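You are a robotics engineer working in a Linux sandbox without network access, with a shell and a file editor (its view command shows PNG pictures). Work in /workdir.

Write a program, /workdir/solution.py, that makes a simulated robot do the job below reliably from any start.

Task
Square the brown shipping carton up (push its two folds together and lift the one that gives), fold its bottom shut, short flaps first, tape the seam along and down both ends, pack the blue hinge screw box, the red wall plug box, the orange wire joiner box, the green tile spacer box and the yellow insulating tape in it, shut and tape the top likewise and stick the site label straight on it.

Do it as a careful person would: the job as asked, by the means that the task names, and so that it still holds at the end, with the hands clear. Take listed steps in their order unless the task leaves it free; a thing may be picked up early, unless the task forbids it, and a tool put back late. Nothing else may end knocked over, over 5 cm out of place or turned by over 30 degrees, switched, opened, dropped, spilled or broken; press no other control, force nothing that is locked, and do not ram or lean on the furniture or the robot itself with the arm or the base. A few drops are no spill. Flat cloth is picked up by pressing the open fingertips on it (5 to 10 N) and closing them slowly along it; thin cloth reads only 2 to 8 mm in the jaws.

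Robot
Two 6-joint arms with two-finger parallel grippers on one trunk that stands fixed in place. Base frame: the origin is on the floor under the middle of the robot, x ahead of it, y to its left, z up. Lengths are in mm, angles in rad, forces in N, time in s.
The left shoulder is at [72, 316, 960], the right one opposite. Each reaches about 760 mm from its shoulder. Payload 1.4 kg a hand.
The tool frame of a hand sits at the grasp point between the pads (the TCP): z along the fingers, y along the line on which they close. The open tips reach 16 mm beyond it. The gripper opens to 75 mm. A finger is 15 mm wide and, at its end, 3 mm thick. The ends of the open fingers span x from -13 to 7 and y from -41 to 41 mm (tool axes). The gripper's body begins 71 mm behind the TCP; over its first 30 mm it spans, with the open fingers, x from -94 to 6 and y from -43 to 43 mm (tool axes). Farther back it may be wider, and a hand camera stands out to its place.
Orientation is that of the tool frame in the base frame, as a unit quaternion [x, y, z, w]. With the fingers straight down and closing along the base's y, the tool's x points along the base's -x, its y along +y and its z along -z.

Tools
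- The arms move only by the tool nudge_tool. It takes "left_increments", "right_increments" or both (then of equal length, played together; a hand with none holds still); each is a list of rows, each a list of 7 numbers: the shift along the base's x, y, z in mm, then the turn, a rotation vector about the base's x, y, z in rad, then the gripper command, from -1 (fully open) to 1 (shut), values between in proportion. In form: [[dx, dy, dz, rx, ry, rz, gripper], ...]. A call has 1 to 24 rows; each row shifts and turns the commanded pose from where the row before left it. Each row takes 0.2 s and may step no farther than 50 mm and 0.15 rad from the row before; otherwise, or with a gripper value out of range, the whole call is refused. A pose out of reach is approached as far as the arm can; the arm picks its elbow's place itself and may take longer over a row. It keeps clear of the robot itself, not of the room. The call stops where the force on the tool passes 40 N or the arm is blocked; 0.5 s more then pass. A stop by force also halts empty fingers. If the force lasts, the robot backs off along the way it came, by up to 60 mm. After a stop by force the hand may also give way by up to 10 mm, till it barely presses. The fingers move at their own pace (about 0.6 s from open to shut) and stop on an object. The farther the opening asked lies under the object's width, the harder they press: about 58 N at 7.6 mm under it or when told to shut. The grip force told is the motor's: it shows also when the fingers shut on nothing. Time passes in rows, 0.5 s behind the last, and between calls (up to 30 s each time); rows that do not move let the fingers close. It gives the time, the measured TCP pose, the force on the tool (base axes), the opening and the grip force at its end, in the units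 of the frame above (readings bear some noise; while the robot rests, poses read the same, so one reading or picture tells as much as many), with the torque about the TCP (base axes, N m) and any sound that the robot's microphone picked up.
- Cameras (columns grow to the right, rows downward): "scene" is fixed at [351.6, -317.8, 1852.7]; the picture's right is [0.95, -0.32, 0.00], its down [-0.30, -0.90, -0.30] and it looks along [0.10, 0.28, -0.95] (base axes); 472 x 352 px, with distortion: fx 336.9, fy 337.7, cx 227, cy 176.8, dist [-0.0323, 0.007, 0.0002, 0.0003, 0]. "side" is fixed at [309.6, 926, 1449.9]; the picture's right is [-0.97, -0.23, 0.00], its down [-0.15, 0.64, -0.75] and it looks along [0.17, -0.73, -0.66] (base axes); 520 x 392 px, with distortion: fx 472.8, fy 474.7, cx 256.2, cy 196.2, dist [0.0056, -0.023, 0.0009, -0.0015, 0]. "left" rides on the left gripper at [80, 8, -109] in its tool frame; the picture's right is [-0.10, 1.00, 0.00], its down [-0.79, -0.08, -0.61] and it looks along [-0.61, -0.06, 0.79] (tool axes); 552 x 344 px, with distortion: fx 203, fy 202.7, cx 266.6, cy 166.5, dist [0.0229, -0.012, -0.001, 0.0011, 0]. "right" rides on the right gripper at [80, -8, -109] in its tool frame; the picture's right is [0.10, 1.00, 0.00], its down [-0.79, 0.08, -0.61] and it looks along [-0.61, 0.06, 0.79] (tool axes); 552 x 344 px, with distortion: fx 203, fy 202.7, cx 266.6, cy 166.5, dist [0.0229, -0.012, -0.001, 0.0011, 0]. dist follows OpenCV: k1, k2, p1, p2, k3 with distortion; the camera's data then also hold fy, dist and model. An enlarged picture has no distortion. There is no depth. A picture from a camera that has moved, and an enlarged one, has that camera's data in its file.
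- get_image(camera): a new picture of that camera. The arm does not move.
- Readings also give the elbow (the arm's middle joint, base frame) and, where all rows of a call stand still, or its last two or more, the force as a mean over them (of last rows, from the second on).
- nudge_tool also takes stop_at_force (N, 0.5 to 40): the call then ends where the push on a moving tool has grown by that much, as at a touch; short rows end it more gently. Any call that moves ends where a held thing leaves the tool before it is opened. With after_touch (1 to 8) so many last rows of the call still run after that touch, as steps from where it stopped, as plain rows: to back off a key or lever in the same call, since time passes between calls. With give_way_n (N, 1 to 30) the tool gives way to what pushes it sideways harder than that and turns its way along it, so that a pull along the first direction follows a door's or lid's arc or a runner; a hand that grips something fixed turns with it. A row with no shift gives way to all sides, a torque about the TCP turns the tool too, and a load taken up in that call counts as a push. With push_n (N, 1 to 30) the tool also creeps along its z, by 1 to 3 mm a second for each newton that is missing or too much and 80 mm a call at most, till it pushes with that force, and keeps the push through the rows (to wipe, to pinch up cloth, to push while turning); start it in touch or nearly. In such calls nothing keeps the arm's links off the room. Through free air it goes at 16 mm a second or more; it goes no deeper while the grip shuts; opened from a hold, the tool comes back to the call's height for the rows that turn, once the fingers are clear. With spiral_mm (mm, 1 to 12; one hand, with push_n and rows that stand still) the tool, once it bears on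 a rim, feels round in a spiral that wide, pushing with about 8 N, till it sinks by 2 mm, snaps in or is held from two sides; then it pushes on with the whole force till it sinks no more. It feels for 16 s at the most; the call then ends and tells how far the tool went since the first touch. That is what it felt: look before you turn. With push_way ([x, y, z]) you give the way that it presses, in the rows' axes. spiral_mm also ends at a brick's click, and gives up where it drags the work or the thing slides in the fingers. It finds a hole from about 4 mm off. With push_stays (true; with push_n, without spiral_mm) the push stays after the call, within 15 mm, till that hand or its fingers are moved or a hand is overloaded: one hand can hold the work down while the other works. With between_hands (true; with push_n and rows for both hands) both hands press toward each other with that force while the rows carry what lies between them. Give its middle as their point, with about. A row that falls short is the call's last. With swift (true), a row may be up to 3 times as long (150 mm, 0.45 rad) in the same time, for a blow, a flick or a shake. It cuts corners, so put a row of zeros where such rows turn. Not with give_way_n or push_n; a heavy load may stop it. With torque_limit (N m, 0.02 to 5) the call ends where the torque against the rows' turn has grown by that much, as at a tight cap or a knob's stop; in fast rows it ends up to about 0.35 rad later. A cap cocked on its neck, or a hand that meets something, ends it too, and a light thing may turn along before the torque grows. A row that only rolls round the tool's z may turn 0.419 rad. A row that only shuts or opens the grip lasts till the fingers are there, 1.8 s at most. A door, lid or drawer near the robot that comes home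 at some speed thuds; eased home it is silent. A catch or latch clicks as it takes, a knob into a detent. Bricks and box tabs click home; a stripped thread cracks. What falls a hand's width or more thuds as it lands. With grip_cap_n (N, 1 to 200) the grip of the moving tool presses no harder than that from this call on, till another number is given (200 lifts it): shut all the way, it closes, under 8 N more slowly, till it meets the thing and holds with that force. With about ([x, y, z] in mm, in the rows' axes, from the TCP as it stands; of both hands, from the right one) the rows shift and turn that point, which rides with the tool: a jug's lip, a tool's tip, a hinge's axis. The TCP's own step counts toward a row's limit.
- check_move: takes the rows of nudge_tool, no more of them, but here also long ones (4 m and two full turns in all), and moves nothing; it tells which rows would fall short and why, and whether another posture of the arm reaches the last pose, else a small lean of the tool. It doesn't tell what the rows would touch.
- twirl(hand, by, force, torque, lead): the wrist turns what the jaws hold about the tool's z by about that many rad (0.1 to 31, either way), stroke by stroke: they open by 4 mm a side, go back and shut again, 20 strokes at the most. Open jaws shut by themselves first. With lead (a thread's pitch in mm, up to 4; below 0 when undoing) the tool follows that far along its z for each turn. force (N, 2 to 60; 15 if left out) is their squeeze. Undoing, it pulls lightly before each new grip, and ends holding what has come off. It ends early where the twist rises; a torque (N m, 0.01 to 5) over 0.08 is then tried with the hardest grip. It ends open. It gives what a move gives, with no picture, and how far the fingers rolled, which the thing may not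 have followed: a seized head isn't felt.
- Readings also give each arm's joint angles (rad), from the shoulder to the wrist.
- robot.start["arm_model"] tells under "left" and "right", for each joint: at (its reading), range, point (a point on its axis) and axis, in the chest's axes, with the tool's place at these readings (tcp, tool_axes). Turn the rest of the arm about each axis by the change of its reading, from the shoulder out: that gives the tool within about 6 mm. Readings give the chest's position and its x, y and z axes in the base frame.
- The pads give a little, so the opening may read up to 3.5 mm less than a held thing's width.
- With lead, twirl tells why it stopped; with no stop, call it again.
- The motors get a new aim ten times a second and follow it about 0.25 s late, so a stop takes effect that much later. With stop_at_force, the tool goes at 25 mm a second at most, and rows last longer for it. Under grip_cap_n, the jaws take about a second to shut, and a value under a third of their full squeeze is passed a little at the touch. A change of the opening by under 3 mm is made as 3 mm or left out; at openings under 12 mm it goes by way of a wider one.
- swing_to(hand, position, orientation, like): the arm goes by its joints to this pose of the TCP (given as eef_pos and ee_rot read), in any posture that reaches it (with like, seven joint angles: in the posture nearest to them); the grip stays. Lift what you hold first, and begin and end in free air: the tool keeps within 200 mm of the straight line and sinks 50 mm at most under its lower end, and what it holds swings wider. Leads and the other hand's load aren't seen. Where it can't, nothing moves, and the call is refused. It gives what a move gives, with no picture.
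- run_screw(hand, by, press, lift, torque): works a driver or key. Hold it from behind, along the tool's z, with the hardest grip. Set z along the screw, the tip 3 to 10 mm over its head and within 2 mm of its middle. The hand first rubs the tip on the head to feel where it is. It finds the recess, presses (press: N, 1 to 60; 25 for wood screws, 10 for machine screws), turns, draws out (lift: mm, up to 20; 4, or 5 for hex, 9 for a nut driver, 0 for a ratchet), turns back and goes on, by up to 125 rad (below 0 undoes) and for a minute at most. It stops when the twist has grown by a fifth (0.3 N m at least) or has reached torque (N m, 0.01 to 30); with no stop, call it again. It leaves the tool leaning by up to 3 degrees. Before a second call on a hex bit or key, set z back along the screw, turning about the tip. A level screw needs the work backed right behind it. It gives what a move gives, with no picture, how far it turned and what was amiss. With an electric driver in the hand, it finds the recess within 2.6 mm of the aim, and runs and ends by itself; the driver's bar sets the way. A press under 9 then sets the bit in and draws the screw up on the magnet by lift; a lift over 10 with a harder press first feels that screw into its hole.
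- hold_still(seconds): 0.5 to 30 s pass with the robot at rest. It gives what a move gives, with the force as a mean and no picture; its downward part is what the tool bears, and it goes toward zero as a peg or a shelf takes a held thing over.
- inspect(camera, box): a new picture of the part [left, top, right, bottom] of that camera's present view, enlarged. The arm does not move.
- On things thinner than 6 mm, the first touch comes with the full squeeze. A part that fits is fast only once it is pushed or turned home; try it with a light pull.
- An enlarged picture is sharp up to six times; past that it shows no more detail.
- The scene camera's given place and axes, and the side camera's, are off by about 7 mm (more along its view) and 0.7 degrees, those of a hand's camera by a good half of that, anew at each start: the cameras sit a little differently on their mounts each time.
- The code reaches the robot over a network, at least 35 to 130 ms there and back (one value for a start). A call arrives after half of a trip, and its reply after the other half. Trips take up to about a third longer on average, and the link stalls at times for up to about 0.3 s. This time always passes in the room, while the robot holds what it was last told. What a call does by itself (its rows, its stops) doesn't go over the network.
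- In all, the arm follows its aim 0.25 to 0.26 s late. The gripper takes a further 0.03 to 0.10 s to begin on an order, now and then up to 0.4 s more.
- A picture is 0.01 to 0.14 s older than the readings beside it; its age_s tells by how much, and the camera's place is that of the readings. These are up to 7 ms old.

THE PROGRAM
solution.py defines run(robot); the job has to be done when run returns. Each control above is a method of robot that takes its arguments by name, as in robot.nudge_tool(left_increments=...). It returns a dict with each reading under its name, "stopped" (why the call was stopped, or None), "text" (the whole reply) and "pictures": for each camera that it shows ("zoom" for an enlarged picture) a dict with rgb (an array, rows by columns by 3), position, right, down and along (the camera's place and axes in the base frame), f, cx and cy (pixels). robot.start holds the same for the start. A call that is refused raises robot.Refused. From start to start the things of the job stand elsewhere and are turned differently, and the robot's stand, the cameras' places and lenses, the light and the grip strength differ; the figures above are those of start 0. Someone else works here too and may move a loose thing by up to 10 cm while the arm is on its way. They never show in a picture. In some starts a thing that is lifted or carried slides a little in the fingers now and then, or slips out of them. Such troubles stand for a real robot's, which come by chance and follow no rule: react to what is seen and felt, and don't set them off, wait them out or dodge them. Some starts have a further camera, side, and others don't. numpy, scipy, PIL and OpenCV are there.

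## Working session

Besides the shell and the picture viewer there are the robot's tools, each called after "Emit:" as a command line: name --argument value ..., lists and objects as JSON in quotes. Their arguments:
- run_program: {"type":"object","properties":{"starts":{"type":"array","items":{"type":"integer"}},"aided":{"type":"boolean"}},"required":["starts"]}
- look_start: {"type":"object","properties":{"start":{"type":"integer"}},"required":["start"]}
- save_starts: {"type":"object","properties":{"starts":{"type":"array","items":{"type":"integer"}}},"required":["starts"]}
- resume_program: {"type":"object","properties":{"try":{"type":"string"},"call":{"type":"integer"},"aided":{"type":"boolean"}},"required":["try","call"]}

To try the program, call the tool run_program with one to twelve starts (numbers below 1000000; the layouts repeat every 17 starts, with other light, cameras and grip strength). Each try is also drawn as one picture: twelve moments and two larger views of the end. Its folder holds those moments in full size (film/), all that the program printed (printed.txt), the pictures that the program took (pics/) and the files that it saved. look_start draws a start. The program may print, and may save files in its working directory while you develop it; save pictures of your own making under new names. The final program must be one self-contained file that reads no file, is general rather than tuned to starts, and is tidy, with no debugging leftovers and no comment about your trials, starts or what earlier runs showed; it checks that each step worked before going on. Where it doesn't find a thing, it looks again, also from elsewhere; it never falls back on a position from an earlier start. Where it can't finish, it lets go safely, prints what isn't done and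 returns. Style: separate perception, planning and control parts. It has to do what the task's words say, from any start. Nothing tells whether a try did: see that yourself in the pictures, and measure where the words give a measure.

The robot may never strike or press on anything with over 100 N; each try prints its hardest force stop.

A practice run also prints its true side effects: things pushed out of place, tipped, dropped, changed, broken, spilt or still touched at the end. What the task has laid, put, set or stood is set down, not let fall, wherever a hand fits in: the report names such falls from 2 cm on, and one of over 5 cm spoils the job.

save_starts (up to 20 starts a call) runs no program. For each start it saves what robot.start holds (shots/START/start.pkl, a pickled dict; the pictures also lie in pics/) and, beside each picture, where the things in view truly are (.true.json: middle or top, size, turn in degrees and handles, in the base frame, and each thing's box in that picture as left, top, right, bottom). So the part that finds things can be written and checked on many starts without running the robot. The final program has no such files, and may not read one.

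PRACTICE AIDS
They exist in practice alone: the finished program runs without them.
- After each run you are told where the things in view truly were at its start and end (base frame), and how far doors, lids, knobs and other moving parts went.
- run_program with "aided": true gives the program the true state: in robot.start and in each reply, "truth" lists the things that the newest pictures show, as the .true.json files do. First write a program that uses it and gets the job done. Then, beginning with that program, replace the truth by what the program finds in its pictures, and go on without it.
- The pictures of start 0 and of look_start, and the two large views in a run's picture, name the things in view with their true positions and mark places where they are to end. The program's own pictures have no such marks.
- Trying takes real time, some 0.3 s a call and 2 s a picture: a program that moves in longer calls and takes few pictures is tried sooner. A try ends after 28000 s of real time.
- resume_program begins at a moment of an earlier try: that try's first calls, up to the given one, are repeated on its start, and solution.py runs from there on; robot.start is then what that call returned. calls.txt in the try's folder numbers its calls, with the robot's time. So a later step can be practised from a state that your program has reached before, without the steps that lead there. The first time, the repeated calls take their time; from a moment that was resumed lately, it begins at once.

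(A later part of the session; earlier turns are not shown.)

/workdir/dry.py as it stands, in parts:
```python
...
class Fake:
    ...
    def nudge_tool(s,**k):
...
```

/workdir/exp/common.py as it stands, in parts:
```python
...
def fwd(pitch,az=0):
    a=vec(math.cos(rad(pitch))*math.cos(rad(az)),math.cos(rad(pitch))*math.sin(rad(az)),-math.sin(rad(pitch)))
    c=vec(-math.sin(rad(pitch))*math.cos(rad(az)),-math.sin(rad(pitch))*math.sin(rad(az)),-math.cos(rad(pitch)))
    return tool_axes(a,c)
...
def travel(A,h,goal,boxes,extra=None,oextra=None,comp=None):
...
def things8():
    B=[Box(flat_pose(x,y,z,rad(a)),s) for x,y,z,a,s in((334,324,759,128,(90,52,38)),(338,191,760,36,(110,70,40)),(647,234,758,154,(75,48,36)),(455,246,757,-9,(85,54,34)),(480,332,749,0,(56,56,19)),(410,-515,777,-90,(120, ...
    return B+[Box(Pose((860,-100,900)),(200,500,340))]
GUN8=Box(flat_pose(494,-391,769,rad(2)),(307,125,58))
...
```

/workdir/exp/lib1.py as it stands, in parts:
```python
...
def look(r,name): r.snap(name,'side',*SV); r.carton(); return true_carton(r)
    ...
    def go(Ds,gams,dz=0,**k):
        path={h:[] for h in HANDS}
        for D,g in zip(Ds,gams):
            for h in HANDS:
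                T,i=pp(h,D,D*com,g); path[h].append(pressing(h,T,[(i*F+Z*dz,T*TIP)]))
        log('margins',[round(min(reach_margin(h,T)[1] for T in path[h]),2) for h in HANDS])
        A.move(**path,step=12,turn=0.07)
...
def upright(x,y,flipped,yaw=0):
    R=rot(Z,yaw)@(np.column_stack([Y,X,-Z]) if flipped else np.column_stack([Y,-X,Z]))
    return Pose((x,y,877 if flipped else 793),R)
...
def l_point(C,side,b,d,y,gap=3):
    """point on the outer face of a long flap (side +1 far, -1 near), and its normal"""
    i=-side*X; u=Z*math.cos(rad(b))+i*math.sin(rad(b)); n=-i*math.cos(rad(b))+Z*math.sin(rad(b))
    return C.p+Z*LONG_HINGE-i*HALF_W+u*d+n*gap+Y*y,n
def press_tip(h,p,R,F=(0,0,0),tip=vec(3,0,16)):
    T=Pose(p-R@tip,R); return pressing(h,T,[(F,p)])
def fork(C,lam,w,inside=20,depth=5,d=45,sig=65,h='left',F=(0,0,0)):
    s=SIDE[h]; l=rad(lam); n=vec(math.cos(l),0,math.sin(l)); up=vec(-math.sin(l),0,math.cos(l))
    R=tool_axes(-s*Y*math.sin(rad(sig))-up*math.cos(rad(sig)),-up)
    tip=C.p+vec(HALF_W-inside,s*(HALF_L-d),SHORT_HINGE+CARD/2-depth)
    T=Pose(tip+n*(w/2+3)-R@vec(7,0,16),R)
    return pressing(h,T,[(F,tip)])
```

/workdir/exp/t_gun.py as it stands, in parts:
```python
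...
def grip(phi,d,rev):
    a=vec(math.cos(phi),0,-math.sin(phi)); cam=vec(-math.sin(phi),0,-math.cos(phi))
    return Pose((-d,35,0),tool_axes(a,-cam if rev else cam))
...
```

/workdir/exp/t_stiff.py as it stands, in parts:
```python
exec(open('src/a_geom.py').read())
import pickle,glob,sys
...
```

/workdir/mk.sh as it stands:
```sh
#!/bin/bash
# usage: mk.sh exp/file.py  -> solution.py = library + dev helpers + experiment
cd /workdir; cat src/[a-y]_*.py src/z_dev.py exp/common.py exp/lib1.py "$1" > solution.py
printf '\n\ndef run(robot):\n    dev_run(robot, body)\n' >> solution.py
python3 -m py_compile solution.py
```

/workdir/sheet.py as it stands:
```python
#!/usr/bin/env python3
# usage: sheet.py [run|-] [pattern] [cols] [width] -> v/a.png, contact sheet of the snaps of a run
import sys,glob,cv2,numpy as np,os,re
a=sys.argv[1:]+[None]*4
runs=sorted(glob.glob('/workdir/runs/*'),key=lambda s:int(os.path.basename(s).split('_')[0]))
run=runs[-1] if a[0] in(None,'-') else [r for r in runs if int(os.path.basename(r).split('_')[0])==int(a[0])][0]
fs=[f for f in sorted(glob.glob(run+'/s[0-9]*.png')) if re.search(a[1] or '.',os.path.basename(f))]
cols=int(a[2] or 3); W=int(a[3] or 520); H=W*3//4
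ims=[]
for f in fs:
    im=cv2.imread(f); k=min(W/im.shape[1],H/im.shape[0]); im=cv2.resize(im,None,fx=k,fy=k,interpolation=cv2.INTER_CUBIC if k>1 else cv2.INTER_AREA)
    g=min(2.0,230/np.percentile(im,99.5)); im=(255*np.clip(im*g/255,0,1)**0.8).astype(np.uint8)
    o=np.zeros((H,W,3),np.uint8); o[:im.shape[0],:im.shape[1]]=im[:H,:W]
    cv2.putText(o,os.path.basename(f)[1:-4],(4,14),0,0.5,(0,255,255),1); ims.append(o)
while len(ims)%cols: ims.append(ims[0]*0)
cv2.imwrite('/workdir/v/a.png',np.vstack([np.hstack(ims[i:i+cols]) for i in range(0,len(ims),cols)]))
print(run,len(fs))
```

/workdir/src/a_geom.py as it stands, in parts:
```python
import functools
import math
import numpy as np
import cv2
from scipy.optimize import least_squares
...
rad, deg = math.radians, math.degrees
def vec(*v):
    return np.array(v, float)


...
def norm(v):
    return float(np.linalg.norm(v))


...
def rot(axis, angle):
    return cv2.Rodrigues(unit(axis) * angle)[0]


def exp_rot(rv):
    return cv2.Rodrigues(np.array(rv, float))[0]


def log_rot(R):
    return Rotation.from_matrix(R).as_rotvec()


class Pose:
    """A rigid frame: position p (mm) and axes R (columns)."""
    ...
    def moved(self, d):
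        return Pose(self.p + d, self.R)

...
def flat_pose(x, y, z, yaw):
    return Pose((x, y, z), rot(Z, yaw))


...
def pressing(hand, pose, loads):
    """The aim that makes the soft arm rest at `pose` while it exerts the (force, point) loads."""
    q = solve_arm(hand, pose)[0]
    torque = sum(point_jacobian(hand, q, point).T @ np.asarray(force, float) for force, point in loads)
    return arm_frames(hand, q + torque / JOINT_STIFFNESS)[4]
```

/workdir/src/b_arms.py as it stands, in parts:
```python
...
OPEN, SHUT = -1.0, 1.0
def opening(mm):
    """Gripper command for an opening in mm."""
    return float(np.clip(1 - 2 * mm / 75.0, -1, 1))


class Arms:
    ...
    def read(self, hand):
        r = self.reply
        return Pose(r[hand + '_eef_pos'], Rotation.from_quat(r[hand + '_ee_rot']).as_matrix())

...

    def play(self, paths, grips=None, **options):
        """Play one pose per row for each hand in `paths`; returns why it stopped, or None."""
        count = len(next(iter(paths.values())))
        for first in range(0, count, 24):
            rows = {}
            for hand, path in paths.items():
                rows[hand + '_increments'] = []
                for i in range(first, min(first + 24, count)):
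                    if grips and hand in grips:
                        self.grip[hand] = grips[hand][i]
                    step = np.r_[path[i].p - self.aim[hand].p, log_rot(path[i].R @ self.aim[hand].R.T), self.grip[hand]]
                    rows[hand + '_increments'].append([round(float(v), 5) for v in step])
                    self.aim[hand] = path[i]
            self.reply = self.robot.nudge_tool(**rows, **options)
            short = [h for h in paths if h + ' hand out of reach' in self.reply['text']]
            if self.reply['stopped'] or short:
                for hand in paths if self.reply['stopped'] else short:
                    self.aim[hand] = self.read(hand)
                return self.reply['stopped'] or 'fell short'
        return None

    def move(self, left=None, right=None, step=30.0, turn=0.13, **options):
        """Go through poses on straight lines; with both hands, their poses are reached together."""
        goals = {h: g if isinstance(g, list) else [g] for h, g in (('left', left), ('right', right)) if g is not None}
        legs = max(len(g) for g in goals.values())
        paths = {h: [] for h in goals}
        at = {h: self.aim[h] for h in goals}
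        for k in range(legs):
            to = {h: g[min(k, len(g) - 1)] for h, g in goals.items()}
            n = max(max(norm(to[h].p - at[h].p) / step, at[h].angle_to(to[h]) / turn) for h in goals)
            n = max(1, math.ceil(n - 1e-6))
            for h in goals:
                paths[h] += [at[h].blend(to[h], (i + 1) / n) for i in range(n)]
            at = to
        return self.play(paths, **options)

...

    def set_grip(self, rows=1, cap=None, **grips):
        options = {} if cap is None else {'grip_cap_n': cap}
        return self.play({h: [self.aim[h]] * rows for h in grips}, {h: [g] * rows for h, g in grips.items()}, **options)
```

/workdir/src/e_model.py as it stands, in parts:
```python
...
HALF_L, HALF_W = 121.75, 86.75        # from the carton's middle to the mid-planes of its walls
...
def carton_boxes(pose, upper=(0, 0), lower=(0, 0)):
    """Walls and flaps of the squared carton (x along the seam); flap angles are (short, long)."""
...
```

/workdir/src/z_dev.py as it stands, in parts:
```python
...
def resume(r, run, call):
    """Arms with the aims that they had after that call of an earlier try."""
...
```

```bash
cd /workdir; ./lg | grep -v TRUE | cut -c1-200; ./sheet.py - . 5 380
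```

```text
 travel right clear 32 -> 22 margin 0.70
 #139 t199 nudge L [439.2 188.6 929.6] F[-0.1 -0.2 -0.2] w0.0 R [415.3 -112.5 981.5] F[0. 0. 0.] w0.0
 #140 t201 nudge L [439.2 188.6 929.6] F[-0.7 -0.3 -0.6] w0.0 R [414.9 -96.2 922.1] F[0.2 1.3 4.1] w0.0
CARTON carton [355.0, -26.0, 876.0] yaw -88.0 tilt 90 bbf=-0.1 bw=92.3 fbf=-0.1 ftf=0.9 lbf=63.7 lw=87.7 rbf=111.9 rtf=0 rw=87.7
 #143 t217 hold_ L [439.5 188.9 929.8] F[-0.4 -0.3 -0.1] w0.0 R [414.5 -96.4 921.6] F[0. 0.7 2.5] w0.0
 #144 t218 nudge L [439.5 188.9 929.8] F[-0.9 0.6 -0.2] w0.0 R [413.1 -108.7 972.9] F[-2.1 0.7 -0.9] w0.0
CARTON carton [355.0, -26.0, 876.0] yaw -88.0 tilt 90 bbf=-0.1 bw=92.3 fbf=-0.1 lbf=63.7 ltf=-0 lw=87.7 rbf=69.2 rtf=0 rw=87.7
 #146 t220 nudge L [439.5 188.8 930.3] F[-0.4 -0. -0. ] w59.7 R [413.1 -108.6 973. ] F[-0.2 0.3 -0.7] w0.0
 travel left clear 72 -> 16 margin 0.42
 #147 t222 nudge L [536.7 73.8 986.3] F[-3.4 1.1 -1.1] w59.7 R [413.2 -108.6 973.2] F[-0.5 0.1 -0.8] w0.0
CARTON carton [355.0, -26.0, 876.0] yaw -88.0 tilt 90 bbf=-0.1 bw=92.3 fbf=-0.1 ftf=0.9 lbf=63.7 lw=87.7 rbf=69.2 rtf=0 rw=87.7
 #149 t225 nudge L [540.1 63.7 949.2] F[2.6 0.6 2.8] w59.6 R [413.9 -99.8 938.1] F[-0.3 -1.6 2. ] w0.0
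CARTON carton [356.0, -25.0, 876.0] yaw -88.0 tilt 90 bbf=-0.1 bw=92.3 fbf=-0.1 ftf=0.3 lbf=84.9 lw=87.7 rbf=98.7 rtf=0 rw=87.7
 #151 t226 nudge L [532.7 63. 941.6] F[0.3 0.4 3. ] w44.4 R [412.6 -98. 936.4] F[-0.1 -0.3 1.4] w0.0
CARTON carton [356.0, -25.0, 876.0] yaw -88.0 tilt 90 bbf=-0.1 bw=92.3 fbf=-0.1 ftf=0.4 lbf=94.7 lw=87.7 rbf=99.1 rtf=0 rw=87.7
 #153 t228 nudge L [526.9 63.9 941.5] F[3.2 0. 2.4] w35.6 R [413. -97.8 936.4] F[-0.2 -0.2 1.4] w0.0
CARTON carton [353.0, -25.0, 876.0] yaw -88.0 tilt 90 bbf=6.8 bw=92.3 fbf=-0.1 ftf=1.9 lbf=95.3 lw=87.7 rbf=99.1 rtf=0 rw=87.7
 #155 t229 nudge L [521.5 64.3 939.7] F[0.6 2.6 7.9] w24.0 R [413.3 -97.6 936.4] F[0.3 -0.3 2.9] w0.0
CARTON carton [350.0, -27.0, 876.0] yaw -87.0 tilt 90 bbf=17.3 bw=92.3 fbf=-0.1 ftf=2.4 lbf=90.7 lw=87.7 rbf=98.8 rtf=0 rw=87.7
 #157 t230 nudge L [518.4 64.6 939.2] F[-0.4 0.6 1.5] w17.2 R [414.2 -97.6 937.1] F[0.1 -0.5 0.5] w0.0 stopped in row 3 (left hand): the held thing left the tool; the commanded pose is now the measure
CARTON carton [351.0, -27.0, 876.0] yaw -87.0 tilt 90 bbf=26.6 bw=92.3 fbf=-0.1 lbf=91.4 ltf=-0 lw=87.7 rbf=98.7 rtf=0 rw=87.7
 #159 t232 nudge L [517.4 65. 938.2] F[-0.3 0. 0.8] w13.8 R [415. -96.6 938.2] F[0. -0.3 0.4] w0.0 stopped in row 3 (left hand): the held thing left the tool; the commanded pose is now the measured on
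CARTON carton [353.0, -27.0, 876.0] yaw -87.0 tilt 90 bbf=37.7 bw=92.3 fbf=-0.1 lbf=91.5 ltf=-0 lw=87.7 rbf=97.4 rtf=0 rw=87.7
 #161 t234 nudge L [517.4 65. 938.2] F[-0.4 0.4 -0.2] w13.8 R [418.6 -179.2 1039.5] F[-0.8 0.1 -1.4] w0.0
CARTON carton [353.0, -27.0, 876.0] yaw -87.0 tilt 90 bbf=37.7 btf=1.1 bw=92.3 fbf=-0.1 lbf=91.4 ltf=-0 lw=87.7 rbf=88.6 rw=87.7
/workdir/runs/036_start8 10
```

View /workdir/v/a.png

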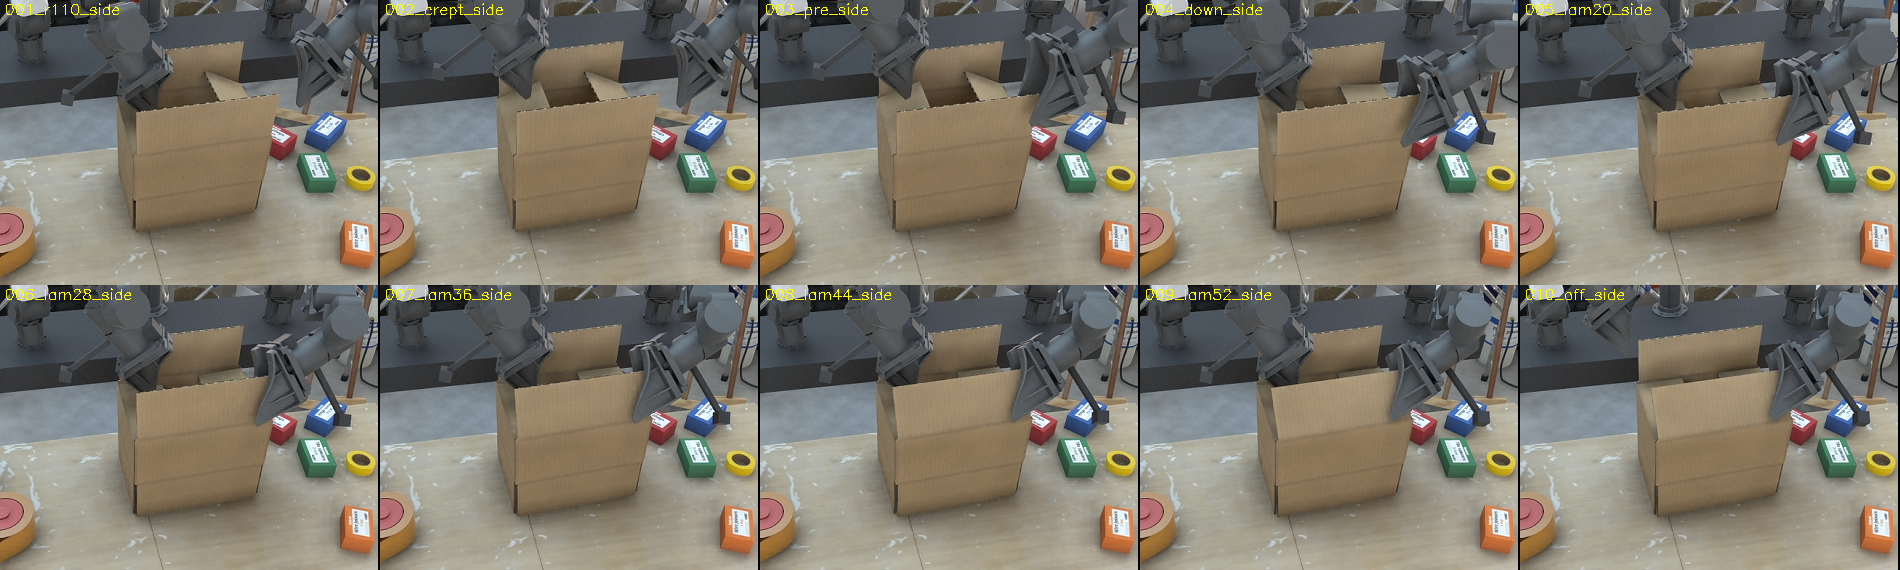

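```bash
cd /workdir
python3 - <<'E'
s=open('src/b_arms.py').read()
a=s.index("    def play("); b=s.index("    def move(")
s=s[:a]+'''    def play(self, paths, grips=None, loose=False, **options):
        """Play one pose per row for each hand in `paths`; returns why it stopped, or None.

        With `loose`, the fingers only guide a thing, so that losing touch with it ends nothing.
        """
        count, first = len(next(iter(paths.values()))), 0
        while first < count:
            rows, last = {}, min(first + 24, count)
            for hand, path in paths.items():
                rows[hand + '_increments'] = []
                for i in range(first, last):
                    if grips and hand in grips:
                        self.grip[hand] = grips[hand][i]
                    shift, turn = path[i].p - self.aim[hand].p, log_rot(path[i].R @ self.aim[hand].R.T)
                    shift, turn = shift * min(1, 49.9 / max(norm(shift), 1)), turn * min(1, 0.149 / max(norm(turn), 0.1))
                    rows[hand + '_increments'].append([round(float(v), 5) for v in (*shift, *turn, self.grip[hand])])
                    self.aim[hand] = Pose(self.aim[hand].p + shift, exp_rot(turn) @ self.aim[hand].R)
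            self.reply = self.robot.nudge_tool(**rows, **options)
            why = self.reply['stopped']
            short = [h for h in paths if h + ' hand out of reach' in self.reply['text']]
            for hand in paths if why else short:
                self.aim[hand] = self.read(hand)
            if why and loose and 'left the tool' in why:
                last = min(first + int(re.search(r'in row (\\d+)', self.reply['text']).group(1)), count - 1)
                loose = last > first
            elif why or short:
                return why or 'fell short'
            first = last
        return None

'''+s[b:]
open('src/b_arms.py','w').write(s)
s=open('src/a_geom.py').read().replace("import math\n","import math\nimport re\n"); open('src/a_geom.py','w').write(s)
import pickle
H=pickle.load(open('runs/036_start8/hist.pkl','rb'))
print([e[3]['stopped'] for e in H if e[0]==157])
E
cat >> exp/lib1.py <<'E'
def hold_pose(C,y,b=90,F=0,gap=3,w=60,pitch=35,az=-45):
    R=fwd(pitch,az); far=vec(5,w/2+1.5,16); half=(R@vec(0,w/2+1.5,0))[0]
    p,n=l_point(C,1,b,HALF_W-half,y+(R@vec(0,w/2+1.5,0))[1],gap)
    T=Pose(p-R@far,R); return pressing('left',T,[(-n*F,T*vec(5,0,16) if b==90 else p)])
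E
cat > exp/h1.py <<'E'
def body(r):
    A=resume(r,36,161)
    C=Pose((440,-25,876)); boxes=things8()+[GUN8]+carton_boxes(Pose(C.p,upright(0,0,True).R),lower=(rad(90),0))
    A.go('left',fork(C,58,14,9,d=32,F=(0,0,-3)),step=8,turn=0.05,loose=True); look(r,'fork')
    def right(b,y,gap=3,F=0):
        p,n=l_point(C,-1,b,72,y,gap); return press_tip('right',p,fwd(40,35),-n*F)
    travel(A,'right',right(0,60,22),boxes); A.go('right',right(0,60),step=8)
    a0=0
    for a in (20,45,70,90):
        bs=np.linspace(a0,a,4)[1:]; a0=a
        A.move(right=[right(b,60,F=4.5) for b in bs],step=15); look(r,'near%d'%a)
    A.go('right',[right(b,60,6) for b in (75,55,35)]+[right(35,-65,6)]+[right(b,-65,F=f) for b,f in((50,1),(65,3),(80,4),(90,10))],step=15); look(r,'hop')
    A.set_grip(left=opening(25),rows=2,loose=True)
    P=fork(C,50,25,12,d=-25,depth=-20); A.go('left',P,step=15,loose=True); look(r,'out')
    A.set_grip(left=opening(60))
    travel(A,'left',hold_pose(C,10,15,gap=15).moved(Z*35),boxes); A.go('left',hold_pose(C,10,15,gap=15)); look(r,'pre')
    a0=15
    for a in (40,65,85):
        bs=np.linspace(a0,a,4)[1:]; a0=a
        A.move(left=[hold_pose(C,10,b,F=4.5) for b in bs],step=15); look(r,'far%d'%a)
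    A.go('left',hold_pose(C,10,F=16),step=8); look(r,'both')
    A.go('right',[right(60,-65,10),right(60,-65,10).moved(vec(-30,-100,60))]); look(r,'held')
E
python3 - <<'E'
s=open('/workdir/src/b_arms.py').read()
s=s.replace("def set_grip(self, rows=1, cap=None, **grips):\n        options = {} if cap is None else {'grip_cap_n': cap}","def set_grip(self, rows=1, cap=None, loose=False, **grips):\n        options = {'loose': loose} if cap is None else {'loose': loose, 'grip_cap_n': cap}")
open('/workdir/src/b_arms.py','w').write(s)
E
./mk.sh exp/h1.py; ./dry.py 36 161 -v
```

```text
['stopped in row 3 (left hand): the held thing left the tool; the commanded pose is now the measured one']
#162 l 0.57 arms gap 263 trunk 70
#164 r 0.46 arms gap 99 trunk 70
#165 r 1.13 arms gap 88 trunk 70
#166 r 1.15 arms gap 74 trunk 70
#168 r 1.19 arms gap 67 trunk 70
#170 r 1.22 arms gap 66 trunk 70
#172 r 1.19 arms gap 63 trunk 70
#174 r 0.88 arms gap 177 trunk 70
#175 r 0.84 arms gap 177 trunk 70
#177 l 0.57 arms gap 177 trunk 70
#178 l 0.41 arms gap 226 trunk 74
#180 l 0.41 arms gap 226 trunk 74
#181 l 0.41 arms gap 90 trunk 72
#182 l 1.13 arms gap 76 trunk 72
#184 l 1.21 arms gap 43 trunk 74
#186 l 1.14 arms gap 39 trunk 75
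#188 l 1.06 arms gap 32 trunk 75
#190 l 0.99 arms gap 80 trunk 73
#192 r 0.86 arms gap 196 trunk 72
dry done at 193 t 268
```

Emit:
resume_program --try "036_start8" --call 161 --aided true

```text
start 8: the program ran to its end; ended at 276 s after 33 calls; force stops 0; side effects: px carton front bottom is still touched; px carton back bottom is still touched; picture: runs/037_start8/film.png
truly, at the start (base frame, mm): brown shipping carton middle [470.0, 0.0, 742.0], turned -90.0 degrees; blue hinge screw box middle [334.0, 324.0, 759.0], turned 128.0 degrees; brown shipping carton inside top [425.0, 0.0, 828.0], turned -90.0 degrees; red wall plug box middle [338.0, 191.0, 760.0], turned 36.0 degrees; orange wire joiner box middle [647.0, 234.0, 758.0], turned 154.0 degrees; green tile spacer box middle [455.0, 246.0, 757.0], turned -9.0 degrees; yellow insulating tape middle [480.0, 332.0, 749.0], turned 23.0 degrees; site label middle [390.0, -515.0, 815.0], turned -90.0 degrees; brown shipping carton back bottom flap middle [376.0, -170.0, 752.0], turned to 0.0 degrees (shut 90.0, open 0.0); brown shipping carton front bottom flap middle [376.0, 0.0, 742.0], turned to 0.0 degrees (shut 90.0, open 0.0); brown shipping carton back wall middle [470.0, -170.0, 752.0], turned to 178.0 degrees (shut 90.0, open 0.0); brown shipping carton left bottom flap middle [380.0, 35.0, 749.0], turned to 0.0 degrees (shut 90.0, open 0.0); brown shipping carton left wall middle [470.0, 35.0, 749.0], turned to 2.0 degrees (shut 90.0, open 0.0); brown shipping carton back top flap middle [564.0, -170.0, 752.0], turned to 0.0 degrees (shut 90.0, open 0.0); brown shipping carton right top flap middle [560.0, -205.0, 745.0], turned to -0.0 degrees (shut 90.0, open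 0.0); brown shipping carton left top flap middle [560.0, 35.0, 749.0], turned to 0.0 degrees (shut 90.0, open 0.0)
truly, at the end (base frame, mm): brown shipping carton middle [483.0, 144.0, 769.0], turned -72.0 degrees; blue hinge screw box middle [334.0, 324.0, 759.0], turned 128.0 degrees; brown shipping carton inside top [462.0, 137.0, 864.0], turned -72.0 degrees; red wall plug box middle [337.0, 193.0, 760.0], turned 35.0 degrees; orange wire joiner box middle [647.0, 234.0, 758.0], turned 154.0 degrees; green tile spacer box middle [458.0, 294.0, 757.0], turned 18.0 degrees; yellow insulating tape middle [473.0, 357.0, 749.0], turned 27.0 degrees; site label middle [390.0, -515.0, 815.0], turned -90.0 degrees; brown shipping carton front bottom flap middle [400.0, 117.0, 801.0], turned to 14.5 degrees (shut 90.0, open 0.0); brown shipping carton right bottom flap middle [480.0, 60.0, 865.0], turned to 83.3 degrees (shut 90.0, open 0.0); brown shipping carton back bottom flap middle [435.0, 128.0, 944.0], turned to 21.3 degrees (shut 90.0, open 0.0); brown shipping carton left bottom flap middle [430.0, 210.0, 865.0], turned to 83.1 degrees (shut 90.0, open 0.0); brown shipping carton right wall middle [541.0, 35.0, 853.0], turned to 89.9 degrees (shut 90.0, open 0.0); brown shipping carton back wall middle [522.0, 157.0, 937.0], turned to 90.1 degrees (shut 90.0, open 0.0); brown shipping carton left wall middle [465.0, 266.0, 853.0], turned to 89.9 degrees (shut 90.0, open 0.0); brown shipping carton front top flap middle [571.0, 172.0, 749.0], turned to 3.7 degrees (shut 90.0, open 0.0)
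truly, parts that move: brown shipping carton back bottom flap turns from 90 (shut) to 0 (open) degrees: 0 at the start, -0.1 to 47.8 on the way, 21.3 at the end; brown shipping carton front bottom flap turns from 90 (shut) to 0 (open) degrees: 0 at the start, -0.1 to 46.4 on the way, 14.5 at the end; brown shipping carton back wall turns from 90 (shut) to 0 (open) degrees: 178 at the start, 90.1 to 178 on the way, 90.1 at the end; brown shipping carton left bottom flap turns from 90 (shut) to 0 (open) degrees: 0 at the start, 0 to 95.3 on the way, 83.1 at the end; brown shipping carton left wall turns from 90 (shut) to 0 (open) degrees: 2 at the start, 2 to 89.9 on the way, 89.9 at the end; brown shipping carton back top flap turns from 90 (shut) to 0 (open) degrees: 0 at the start, 0 to 7.8 on the way, 7.8 at the end; brown shipping carton right top flap turns from 90 (shut) to 0 (open) degrees: -0 at the start, -0 to 0.2 on the way, 0.2 at the end; brown shipping carton left top flap turns from 90 (shut) to 0 (open) degrees: 0 at the start, 0 to 0 on the way, -0 at the end
```

```bash
cd /workdir; ./lg | grep -v TRUE | cut -c1-200; ./sheet.py - . 5 380
```

```text
 #162 t236 nudge L [512.8 74. 937.8] F[1.1 0.3 5.6] w13.6 R [418.6 -179.2 1039.3] F[-0.5 -0.8 -0.4] w0.0
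CARTON carton [351.0, -24.0, 879.0] yaw -86.0 tilt 90 bbf=47.4 btf=0.7 bw=92 fbf=-0.1 lbf=90.6 ltf=-0 lw=88 rbf=88.7 rw=88
 travel right clear 70 -> 13 margin 1.13
 #165 t241 nudge L [512.7 74.5 937.8] F[0.9 -0.8 4.8] w13.6 R [327.9 30.8 1027.5] F[0.9 -0.4 0.4] w0.0
 #166 t242 nudge L [512.8 74.5 937.8] F[1.8 -0.7 3.5] w13.5 R [336.5 32.9 1020. ] F[-2.5 -1.5 0.1] w0.0
 #167 t244 nudge L [519.6 81.2 939.1] F[3.9 -0.8 3.7] w13.8 R [365. 24.2 1013.2] F[-5.6 -1.3 2. ] w0.0
CARTON carton [374.0, -35.0, 886.0] yaw -78.0 tilt 91 bbf=47.7 btf=4.3 bw=92.3 fbf=16.8 lbf=90.4 ltf=-0 lw=87.7 rbf=88.8
 #169 t245 nudge L [520.6 81.8 939.1] F[2.6 -1. 3.9] w13.8 R [386.1 26.6 997.8] F[-7.2 -2.9 2.9] w0.0
CARTON carton [376.0, -35.0, 884.0] yaw -78.0 tilt 90 bbf=47.4 btf=5.4 bw=92.3 fbf=37 lbf=90.4 ltf=-0 lw=87.7 rbf=88.8
 #171 t246 nudge L [525.9 88.7 938.7] F[5. -0.5 4.5] w13.8 R [400.3 30.2 990.1] F[-7.3 -2.4 10.4] w0.0
CARTON carton [386.0, -33.0, 884.0] yaw -76.0 tilt 90 bbf=47.6 btf=5.3 bw=92.3 fbf=46.2 lbf=90.5 ltf=-0 lw=87.7 rbf=88.8
 #173 t248 nudge L [532.8 98.8 938.4] F[7.3 1.8 2.8] w13.8 R [410.1 34.3 987.1] F[-10.6 -5.4 16.2] w0.0
CARTON carton [401.0, -29.0, 882.0] yaw -72.0 tilt 90 bbf=47.8 btf=7.8 bw=92.3 fbf=46.4 lbf=90.6 ltf=-0 lw=87.7 rbf=88.8
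 #175 t254 nudge L [520.9 85. 939.2] F[1.3 1.3 4.4] w13.5 R [400.5 -106.5 937.4] F[-0.6 -1. -0.3] w0.0
 #176 t255 nudge L [520.9 84.9 939.2] F[1.2 1.2 5.1] w13.5 R [378.1 -118. 900.2] F[-2.3 -1.5 -0.3] w0.0
CARTON carton [399.0, -38.0, 876.0] yaw -68.0 tilt 90 bbf=47.8 bw=92.3 fbf=23.6 ftf=2.7 lbf=89.1 lw=87.7 rbf=88.8 rw=87.7
 #178 t256 nudge L [521.5 83.8 944.6] F[1.4 1.5 5. ] w24.6 R [377.2 -119.2 899.2] F[-0.5 0.2 0.3] w0.0
 #179 t258 nudge L [513.2 130.8 954.9] F[2.7 -1.3 -2.4] w24.6 R [377.2 -119.3 899.2] F[-0.4 -0.4 0.1] w0.0
CARTON carton [390.0, -1.0, 876.0] yaw -68.0 tilt 88 bbf=27.5 bw=90.9 fbf=23.4 ftf=0.9 lbf=85.6 lw=89.1 rbf=86.2 rw=89.1
 #181 t259 nudge L [516.7 131. 960.7] F[-0.9 -0.2 0. ] w59.6 R [377.2 -119.3 899.1] F[0.2 0. 0. ] w0.0
 travel left clear 20 -> 16 margin 1.06
 #182 t264 nudge L [496.1 -8. 1042.8] F[-3.5 1.4 -1.1] w59.6 R [377.1 -119.4 899. ] F[0.2 -0.3 0.1] w0.0
 #183 t265 nudge L [495.5 -8.2 1010.2] F[-0.7 1.1 -0.2] w59.6 R [377.1 -119.4 899. ] F[-0.5 -0.2 -0.1] w0.0
CARTON carton [450.0, 80.0, 876.0] yaw -87.0 tilt 90 bbf=22.3 bw=90.1 fbf=22.7 ftf=0.5 lbf=83.6 rbf=83.6 rtf=0 rw=89.9
 #185 t267 nudge L [439.6 -11.1 975.9] F[1.9 -1. 4.5] w59.7 R [377.1 -119.4 899. ] F[-0.8 0. -0.6] w0.0
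CARTON carton [418.0, 78.0, 874.0] yaw -87.0 tilt 80 bbf=22.3 bw=90.1 fbf=22.5 ftf=3.3 lbf=83.5 rbf=83.5 rtf=0 rw=89.9
 #187 t268 nudge L [432.3 -11.9 975.9] F[0.9 0.3 8.8] w60.1 R [377. -119.4 898.9] F[0.5 0.1 -0.5] w0.0
CARTON carton [413.0, 78.0, 873.0] yaw -87.0 tilt 78 bbf=22.3 bw=90.1 fbf=22.6 ftf=3.5 lbf=83.5 rbf=83.5 rtf=0 rw=89.9
 #189 t270 nudge L [441. -15.9 978.3] F[-0.2 2.2 12.9] w60.5 R [377. -119.4 898.9] F[0.5 0.3 0.2] w0.0
CARTON carton [409.0, 75.0, 873.0] yaw -83.0 tilt 81 bbf=22.3 bw=90.1 fbf=23.2 ftf=6.6 lbf=83.7 rbf=83.7 rtf=0 rw=89.9
 #191 t273 nudge L [433.4 -13.1 961.3] F[-1.9 1.1 21.6] w61.0 R [377. -119.5 898.8] F[0.6 -0.3 -0.8] w0.0
CARTON carton [399.0, 74.0, 870.0] yaw -83.0 tilt 81 bbf=22.3 bw=90.1 fbf=27.8 ftf=13.1 lbf=84.6 rbf=84.6 rtf=0.2 rw=89.9
 #193 t276 nudge L [361.2 48.3 839. ] F[-1.1 -0.1 0.3] w59.6 R [376.3 -194.1 1052.2] F[0.9 0.7 -1. ] w0.0
CARTON carton [483.0, 144.0, 769.0] yaw -72.0 tilt 14 bbf=21.3 bw=90.1 fbf=14.5 ftf=3.7 lbf=83.1 lw=89.9 rbf=83.3 rw=89.9
/workdir/runs/037_start8 13
```

View /workdir/v/a.png

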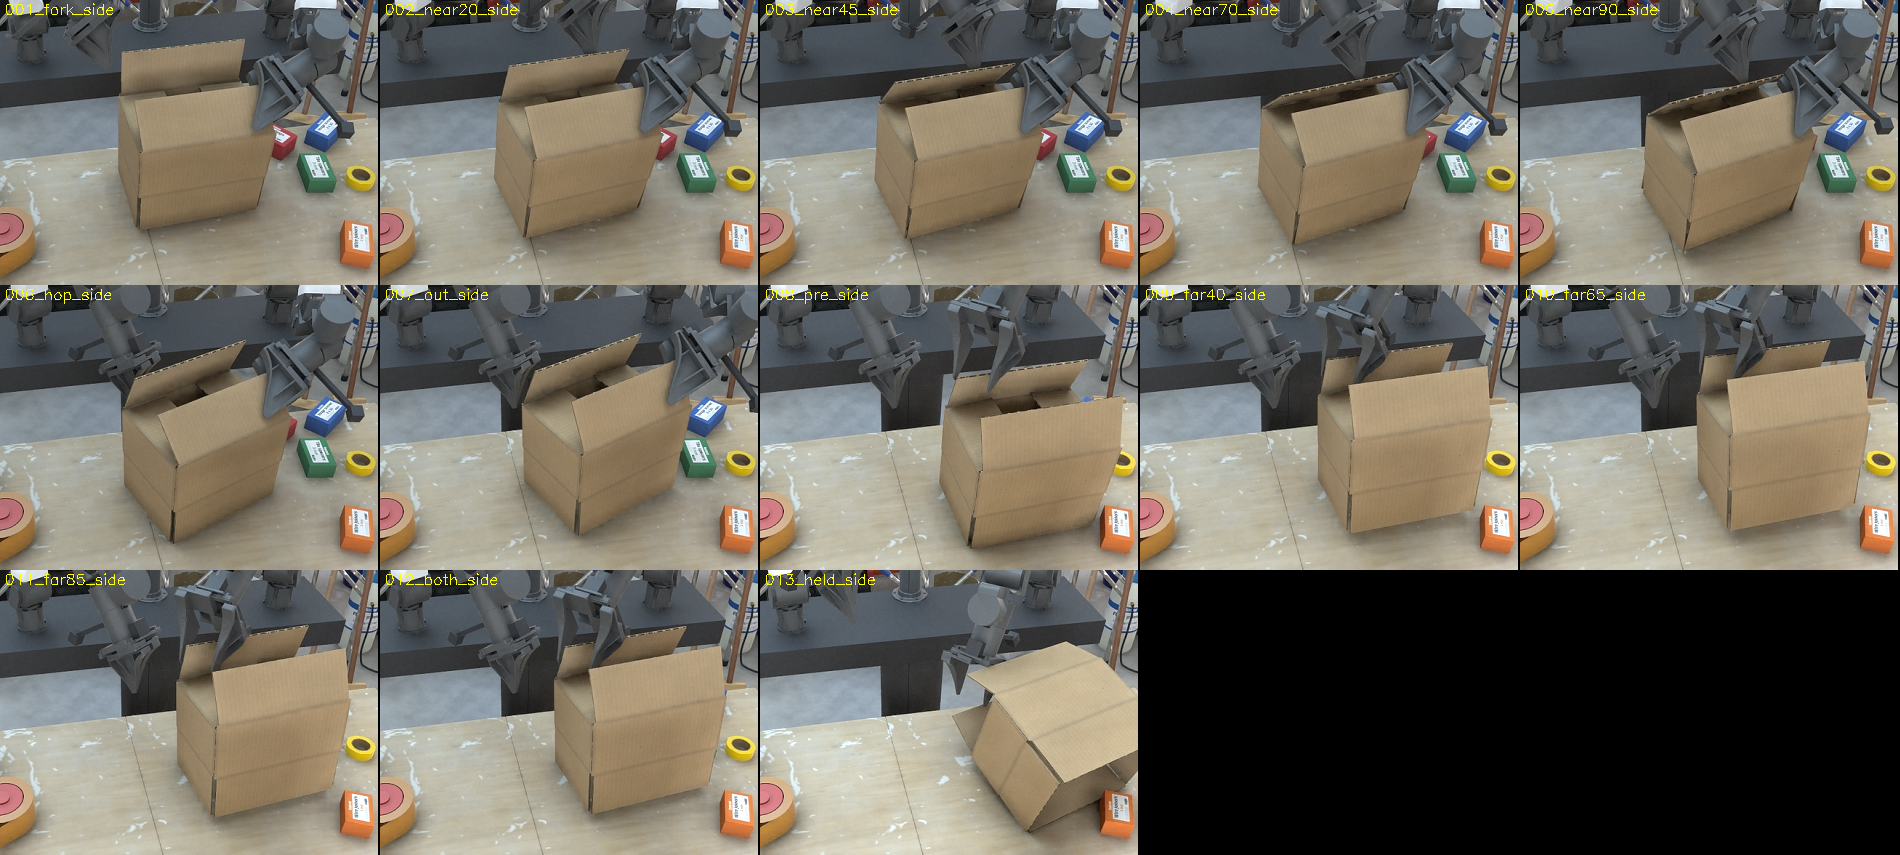

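```bash
cd /workdir
cat >> exp/lib1.py <<'E'
def frameK(C):
    u=C.u*np.sign(C.u[1]); v=C.v*np.sign(C.v[0])
    yaw=(math.atan2(u[1],u[0])-math.pi/2+math.atan2(v[1],v[0]))/2
    return flat_pose(*C.p,yaw)
def on(h,K,p,R,F=(0,0,0),tip=vec(5,0,16)):
    T=K*Pose(p-R@tip,R); return pressing(h,T,[(K.R@np.array(F,float),K*p)])
O=Pose()
def kboxes(K,up=(0,0),low=(0,0)):
    return things8()+[GUN8]+carton_boxes(K*Pose((0,0,0),rot(Z,math.pi/2)),upper=tuple(map(rad,up)),lower=tuple(map(rad,low)))
def far_tip(K,b,y=-45,gap=3,F=0,d=70):
    p,n=l_point(O,1,b,d,y,gap); return on('right',K,p,fwd(40+b/6,70)@rot(Z,rad(90)),-n*F)
def near_tip(K,b,d,y,gap=3,F=0,w=0,roll=0):
    p,n=l_point(O,-1,b,d,y,gap); return on('left',K,p,fwd(35,-45)@rot(Z,rad(roll)),-n*F,vec(5,-w/2,16))
E
cat > exp/h1.py <<'E'
def body(r):
    A=resume(r,36,161)
    C=Pose((440,-25,876))
    A.go('left',fork(C,58,14,9,d=40,F=(0,0,-3)),step=8,turn=0.05,loose=True); look(r,'fork')
    P=[fork(C,l,w,i,depth=dp,d=40) for l,w,i,dp in((50,20,10,0),(42,28,12,-3),(34,36,14,-6),(26,45,17,-10),(22,50,20,-15),(22,50,20,-25))]
    A.play({'left':P},{'left':[opening(w) for w in(20,28,36,45,50,50)]},loose=True)
    A.go('left',fork(C,22,50,20,depth=-35,d=-25)); K=frameK(look(r,'out'))
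    A.set_grip(left=SHUT); boxes=kboxes(K,(84,0))+kboxes(K,(84,22))
    travel(A,'left',near_tip(K,0,40,-45,22),boxes)
    travel(A,'right',far_tip(K,18,gap=15).moved(Z*40),boxes); A.go('right',far_tip(K,18,gap=15))
    A.move(left=near_tip(K,0,40,-45),right=far_tip(K,22),step=8); look(r,'ready')
    a0=22
    for a in (35,50,70,90):
        bs=np.linspace(a0,a,4)[1:]; a0=a
        A.move(right=[far_tip(K,b,F=5) for b in bs],left=[near_tip(K,0,40,-45,F=max(0,5*math.cos(rad(b))-1.5*math.sin(rad(b)))) for b in bs],step=15)
        C=look(r,'far%d'%a)
    A.move(right=far_tip(K,90,F=14),left=[near_tip(K,0,40,-45,15),near_tip(K,0,72,-15,15)],step=15); A.go('left',near_tip(K,0,72,-15),step=8)
    a0=0
    for a in (20,45,70,90):
        bs=np.linspace(a0,a,4)[1:]; a0=a
        A.move(left=[near_tip(K,b,72-b/15,-15+b/3,F=5) for b in bs],step=15); look(r,'near%d'%a)
E
./mk.sh exp/h1.py; ./dry.py 36 161 -v
```

```text
#162 l 0.57 arms gap 255 trunk 70
#164 l 0.46 arms gap 237 trunk 68
#165 l 0.37 arms gap 295 trunk 68
#167 l 0.37 arms gap 300 trunk 68
#168 l 0.36 arms gap 117 trunk 68
#169 r 0.25 arms gap 102 trunk 53
#170 r 0.43 arms gap 90 trunk 57
#171 l 1.07 r 0.55 arms gap 65 trunk 62
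#173 l 1.10 r 0.50 arms gap 39 trunk 63
#175 l 1.10 r 0.53 arms gap 32 trunk 65
#177 l 1.10 r 0.57 arms gap 32 trunk 66
#179 l 1.10 r 0.63 arms gap 27 trunk 65
#181 l 1.07 r 0.63 arms gap 45 trunk 63
#182 l 1.09 arms gap 45 trunk 63
#183 l 1.10 arms gap 72 trunk 63
#185 l 1.09 arms gap 85 trunk 63
#187 l 1.03 arms gap 78 trunk 63
#189 l 0.96 arms gap 76 trunk 63
dry done at 190 t 261
```

Emit:
resume_program --try "036_start8" --call 161 --aided true

```text
start 8: the program ran to its end; ended at 274 s after 30 calls; force stops 0; side effects: px carton back bottom is still touched; px carton front top is still touched; px carton left bottom is still touched; picture: runs/038_start8/film.png
truly, at the start (base frame, mm): brown shipping carton middle [470.0, 0.0, 742.0], turned -90.0 degrees; blue hinge screw box middle [334.0, 324.0, 759.0], turned 128.0 degrees; brown shipping carton inside top [425.0, 0.0, 828.0], turned -90.0 degrees; red wall plug box middle [338.0, 191.0, 760.0], turned 36.0 degrees; orange wire joiner box middle [647.0, 234.0, 758.0], turned 154.0 degrees; green tile spacer box middle [455.0, 246.0, 757.0], turned -9.0 degrees; yellow insulating tape middle [480.0, 332.0, 749.0], turned 23.0 degrees; site label middle [390.0, -515.0, 815.0], turned -90.0 degrees; brown shipping carton back bottom flap middle [376.0, -170.0, 752.0], turned to 0.0 degrees (shut 90.0, open 0.0); brown shipping carton front bottom flap middle [376.0, 0.0, 742.0], turned to 0.0 degrees (shut 90.0, open 0.0); brown shipping carton back wall middle [470.0, -170.0, 752.0], turned to 178.0 degrees (shut 90.0, open 0.0); brown shipping carton left bottom flap middle [380.0, 35.0, 749.0], turned to 0.0 degrees (shut 90.0, open 0.0); brown shipping carton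 left wall middle [470.0, 35.0, 749.0], turned to 2.0 degrees (shut 90.0, open 0.0); brown shipping carton back top flap middle [564.0, -170.0, 752.0], turned to 0.0 degrees (shut 90.0, open 0.0); brown shipping carton right top flap middle [560.0, -205.0, 745.0], turned to -0.0 degrees (shut 90.0, open 0.0); brown shipping carton left top flap middle [560.0, 35.0, 749.0], turned to 0.0 degrees (shut 90.0, open 0.0)
truly, at the end (base frame, mm): brown shipping carton middle [241.0, -142.0, 961.0], turned -60.0 degrees; blue hinge screw box middle [334.0, 324.0, 759.0], turned 128.0 degrees; brown shipping carton inside top [326.0, -96.0, 973.0], turned -60.0 degrees; red wall plug box middle [336.0, 194.0, 760.0], turned 36.0 degrees; orange wire joiner box middle [647.0, 234.0, 758.0], turned 154.0 degrees; green tile spacer box middle [455.0, 246.0, 757.0], turned -9.0 degrees; yellow insulating tape middle [480.0, 332.0, 749.0], turned 23.0 degrees; site label middle [390.0, -515.0, 815.0], turned -90.0 degrees; brown shipping carton back bottom flap middle [420.0, -58.0, 986.0], turned to -2.1 degrees (shut 90.0, open 0.0); brown shipping carton left bottom flap middle [295.0, -37.0, 1013.0], turned to 71.6 degrees (shut 90.0, open 0.0); brown shipping carton back wall middle [376.0, -50.0, 903.0], turned to 93.2 degrees (shut 90.0, open 0.0); brown shipping carton left wall middle [251.0, 4.0, 972.0], turned to 86.8 degrees (shut 90.0, open 0.0); brown shipping carton back top flap middle [335.0, -40.0, 820.0], turned to -0.6 degrees (shut 90.0, open 0.0); brown shipping carton right bottom flap middle [377.0, -167.0, 960.0], turned to 69.0 degrees (shut 90.0, open 0.0); brown shipping carton left top flap middle [210.0, 13.0, 892.0], turned to 0.0 degrees (shut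 90.0, open 0.0); brown shipping carton front bottom flap middle [281.0, -152.0, 1045.0], turned to -3.0 degrees (shut 90.0, open 0.0)
truly, parts that move: brown shipping carton back bottom flap turns from 90 (shut) to 0 (open) degrees: 0 at the start, -3.2 to 47.2 on the way, -2.1 at the end; brown shipping carton front bottom flap turns from 90 (shut) to 0 (open) degrees: 0 at the start, -3.8 to 0 on the way, -3 at the end; brown shipping carton back wall turns from 90 (shut) to 0 (open) degrees: 178 at the start, 92.1 to 178 on the way, 93.2 at the end; brown shipping carton left bottom flap turns from 90 (shut) to 0 (open) degrees: 0 at the start, 0 to 91.4 on the way, 71.6 at the end; brown shipping carton left wall turns from 90 (shut) to 0 (open) degrees: 2 at the start, 2 to 87.9 on the way, 86.8 at the end; brown shipping carton back top flap turns from 90 (shut) to 0 (open) degrees: 0 at the start, -0.6 to 0 on the way, -0.6 at the end; brown shipping carton right top flap turns from 90 (shut) to 0 (open) degrees: -0 at the start, -0 to -0 on the way, -0 at the end; brown shipping carton left top flap turns from 90 (shut) to 0 (open) degrees: 0 at the start, 0 to 0 on the way, 0 at the end
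```

```bash
cd /workdir; ./lg | grep -v TRUE | cut -c1-200; ./sheet.py - . 6 300
```

```text
 #162 t236 nudge L [513.7 69. 938. ] F[2.2 -0.2 5.6] w13.5 R [418.6 -179.2 1039.3] F[-0.3 -0.8 -0.3] w0.0
CARTON carton [353.0, -27.0, 877.0] yaw -86.0 tilt 90 bbf=47.2 bw=92.1 fbf=-0.1 lbf=89.6 ltf=-0 lw=87.9 rbf=88.7 rw=87.9
 #165 t238 nudge L [525.8 69. 967. ] F[-0.4 -0.6 -0.5] w50.0 R [418.7 -179.3 1039.4] F[-0.1 0.9 -0.2] w0.0
 #166 t239 nudge L [528.9 133.7 977. ] F[-2. -0.5 -2.1] w50.0 R [418.7 -179.2 1039.5] F[-0.9 0.3 -1.3] w0.0
CARTON carton [348.0, 52.0, 880.0] yaw -89.0 tilt 82 bbf=15.4 btf=-0.6 bw=92.3 lbf=83 ltf=0 lw=87.7 rbf=88.1 rw=87.7
 #168 t243 nudge L [527.8 134.7 977.3] F[-0.5 -0.1 -0.4] w2.9 R [418.8 -179.3 1039.7] F[-0.6 0.3 -0.5] w0.0
 travel left clear -3 -> 12 margin 0.85
 #169 t250 nudge L [322.1 -11.2 1035.5] F[-1.1 0.4 5.2] w3.7 R [414.3 -180.3 1039.3] F[-0.9 1. 0.3] w0.0
 travel right clear 76 -> 24 margin 0.33
 #170 t255 nudge L [326.4 3.6 1023. ] F[4.2 3.5 9. ] w4.6 R [517.2 -12.8 1097.1] F[-5.6 -2.5 -1.8] w0.0 the right forearm leant on something, up to 11 N
 #171 t256 nudge L [323.4 -5.2 1028.4] F[1.6 1.5 5.7] w4.6 R [521. -9.2 1035.3] F[4.7 1.1 2.2] w0.0 the right forearm leant on something, up to 9 N
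 #172 t257 nudge L [334.3 -10.4 1025.5] F[-1.2 0.4 4.3] w4.6 R [502.8 -8. 1028.6] F[3.7 0.8 1.1] w0.0
CARTON carton [243.0, -184.0, 964.0] yaw -46.0 tilt 98 bbf=-2.7 btf=-0.6 bw=93.4 fbf=-3.4 lbf=70.8 ltf=0 lw=86.6 rbf=69
 #174 t259 nudge L [344.6 -4.4 1025.4] F[0.2 -1.9 5.4] w4.4 R [463.3 -7.6 1002.1] F[-3.5 -0.6 -2.4] w0.0
CARTON carton [261.0, -178.0, 957.0] yaw -44.0 tilt 96 bbf=-2.7 btf=-0.6 bw=93.4 fbf=-3.4 lbf=70.8 ltf=0 lw=86.6 rbf=69
 #176 t260 nudge L [344.5 -5.9 1026.2] F[-0.5 0. 4.8] w4.3 R [456.1 -8. 991.1] F[2.8 0.5 0.3] w0.0
CARTON carton [259.0, -180.0, 957.0] yaw -44.0 tilt 96 bbf=-2.7 btf=-0.6 bw=93.4 fbf=-3.4 lbf=70.8 ltf=0 lw=86.6 rbf=69
 #178 t262 nudge L [342.8 -7.9 1025.8] F[0.9 -2.5 3.2] w4.3 R [451.9 -10.4 973.2] F[3.4 0.9 1.7] w0.0
CARTON carton [258.0, -181.0, 957.0] yaw -44.0 tilt 96 bbf=-2.7 btf=-0.6 bw=93.3 fbf=-3.3 lbf=70.8 ltf=0 lw=86.6 rbf=69
 #180 t263 nudge L [341.5 -7.8 1021.7] F[1.1 -0.9 3. ] w4.4 R [456.5 -9.9 964.8] F[0.1 0.2 2.4] w0.0
CARTON carton [259.0, -182.0, 955.0] yaw -44.0 tilt 97 bbf=-2.6 btf=-0.6 bw=93.3 fbf=-3.3 lbf=70.9 ltf=0 lw=86.6 rbf=69
 #182 t266 nudge L [327.2 14.7 1022.5] F[8.3 -12.6 -7.1] w5.2 R [440.3 6.1 950.2] F[-0.5 8.5 10.7] w0.0
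 #183 t267 nudge L [331.4 16.8 1023.7] F[2.5 -8.7 -8.7] w5.2 R [442. 4.7 950.1] F[1.6 6.8 10. ] w0.0
 #184 t269 nudge L [346.9 18.8 1021.3] F[-1.8 -9.1 -4.3] w5.2 R [453.3 -2.8 948.1] F[1.5 6.2 7.5] w0.0
CARTON carton [241.0, -151.0, 961.0] yaw -49.0 tilt 100 bbf=-2.3 btf=-0.6 bw=93.2 fbf=-3 lbf=71.3 ltf=0 lw=86.7 rbf=69
 #186 t270 nudge L [358.9 19.3 1010.5] F[-1.1 -8.8 2. ] w5.2 R [460.8 -9.6 937.5] F[4.1 6.3 4.4] w0.0
CARTON carton [243.0, -146.0, 959.0] yaw -54.0 tilt 102 bbf=-2.2 btf=-0.6 bw=93.2 fbf=-3 lbf=71.3 ltf=0 lw=86.8 rbf=69
 #188 t272 nudge L [366.6 19.9 997.5] F[-3.8 -9.1 5.5] w5.2 R [464.5 -15.5 928.3] F[6.6 6.5 2.8] w0.0
CARTON carton [243.0, -144.0, 959.0] yaw -57.0 tilt 105 bbf=-2.1 btf=-0.6 bw=93.2 fbf=-2.9 lbf=71.4 ltf=0 lw=86.8 rbf=69
 #190 t274 nudge L [368.6 21.2 987. ] F[-2.4 -5.2 10. ] w6.2 R [463. -17.6 922.1] F[6.9 5.9 -0.2] w0.0
CARTON carton [241.0, -142.0, 961.0] yaw -60.0 tilt 108 bbf=-2.1 btf=-0.6 bw=93.2 fbf=-3 lbf=71.6 ltf=0 lw=86.8 rbf=69
/workdir/runs/038_start8 11
```

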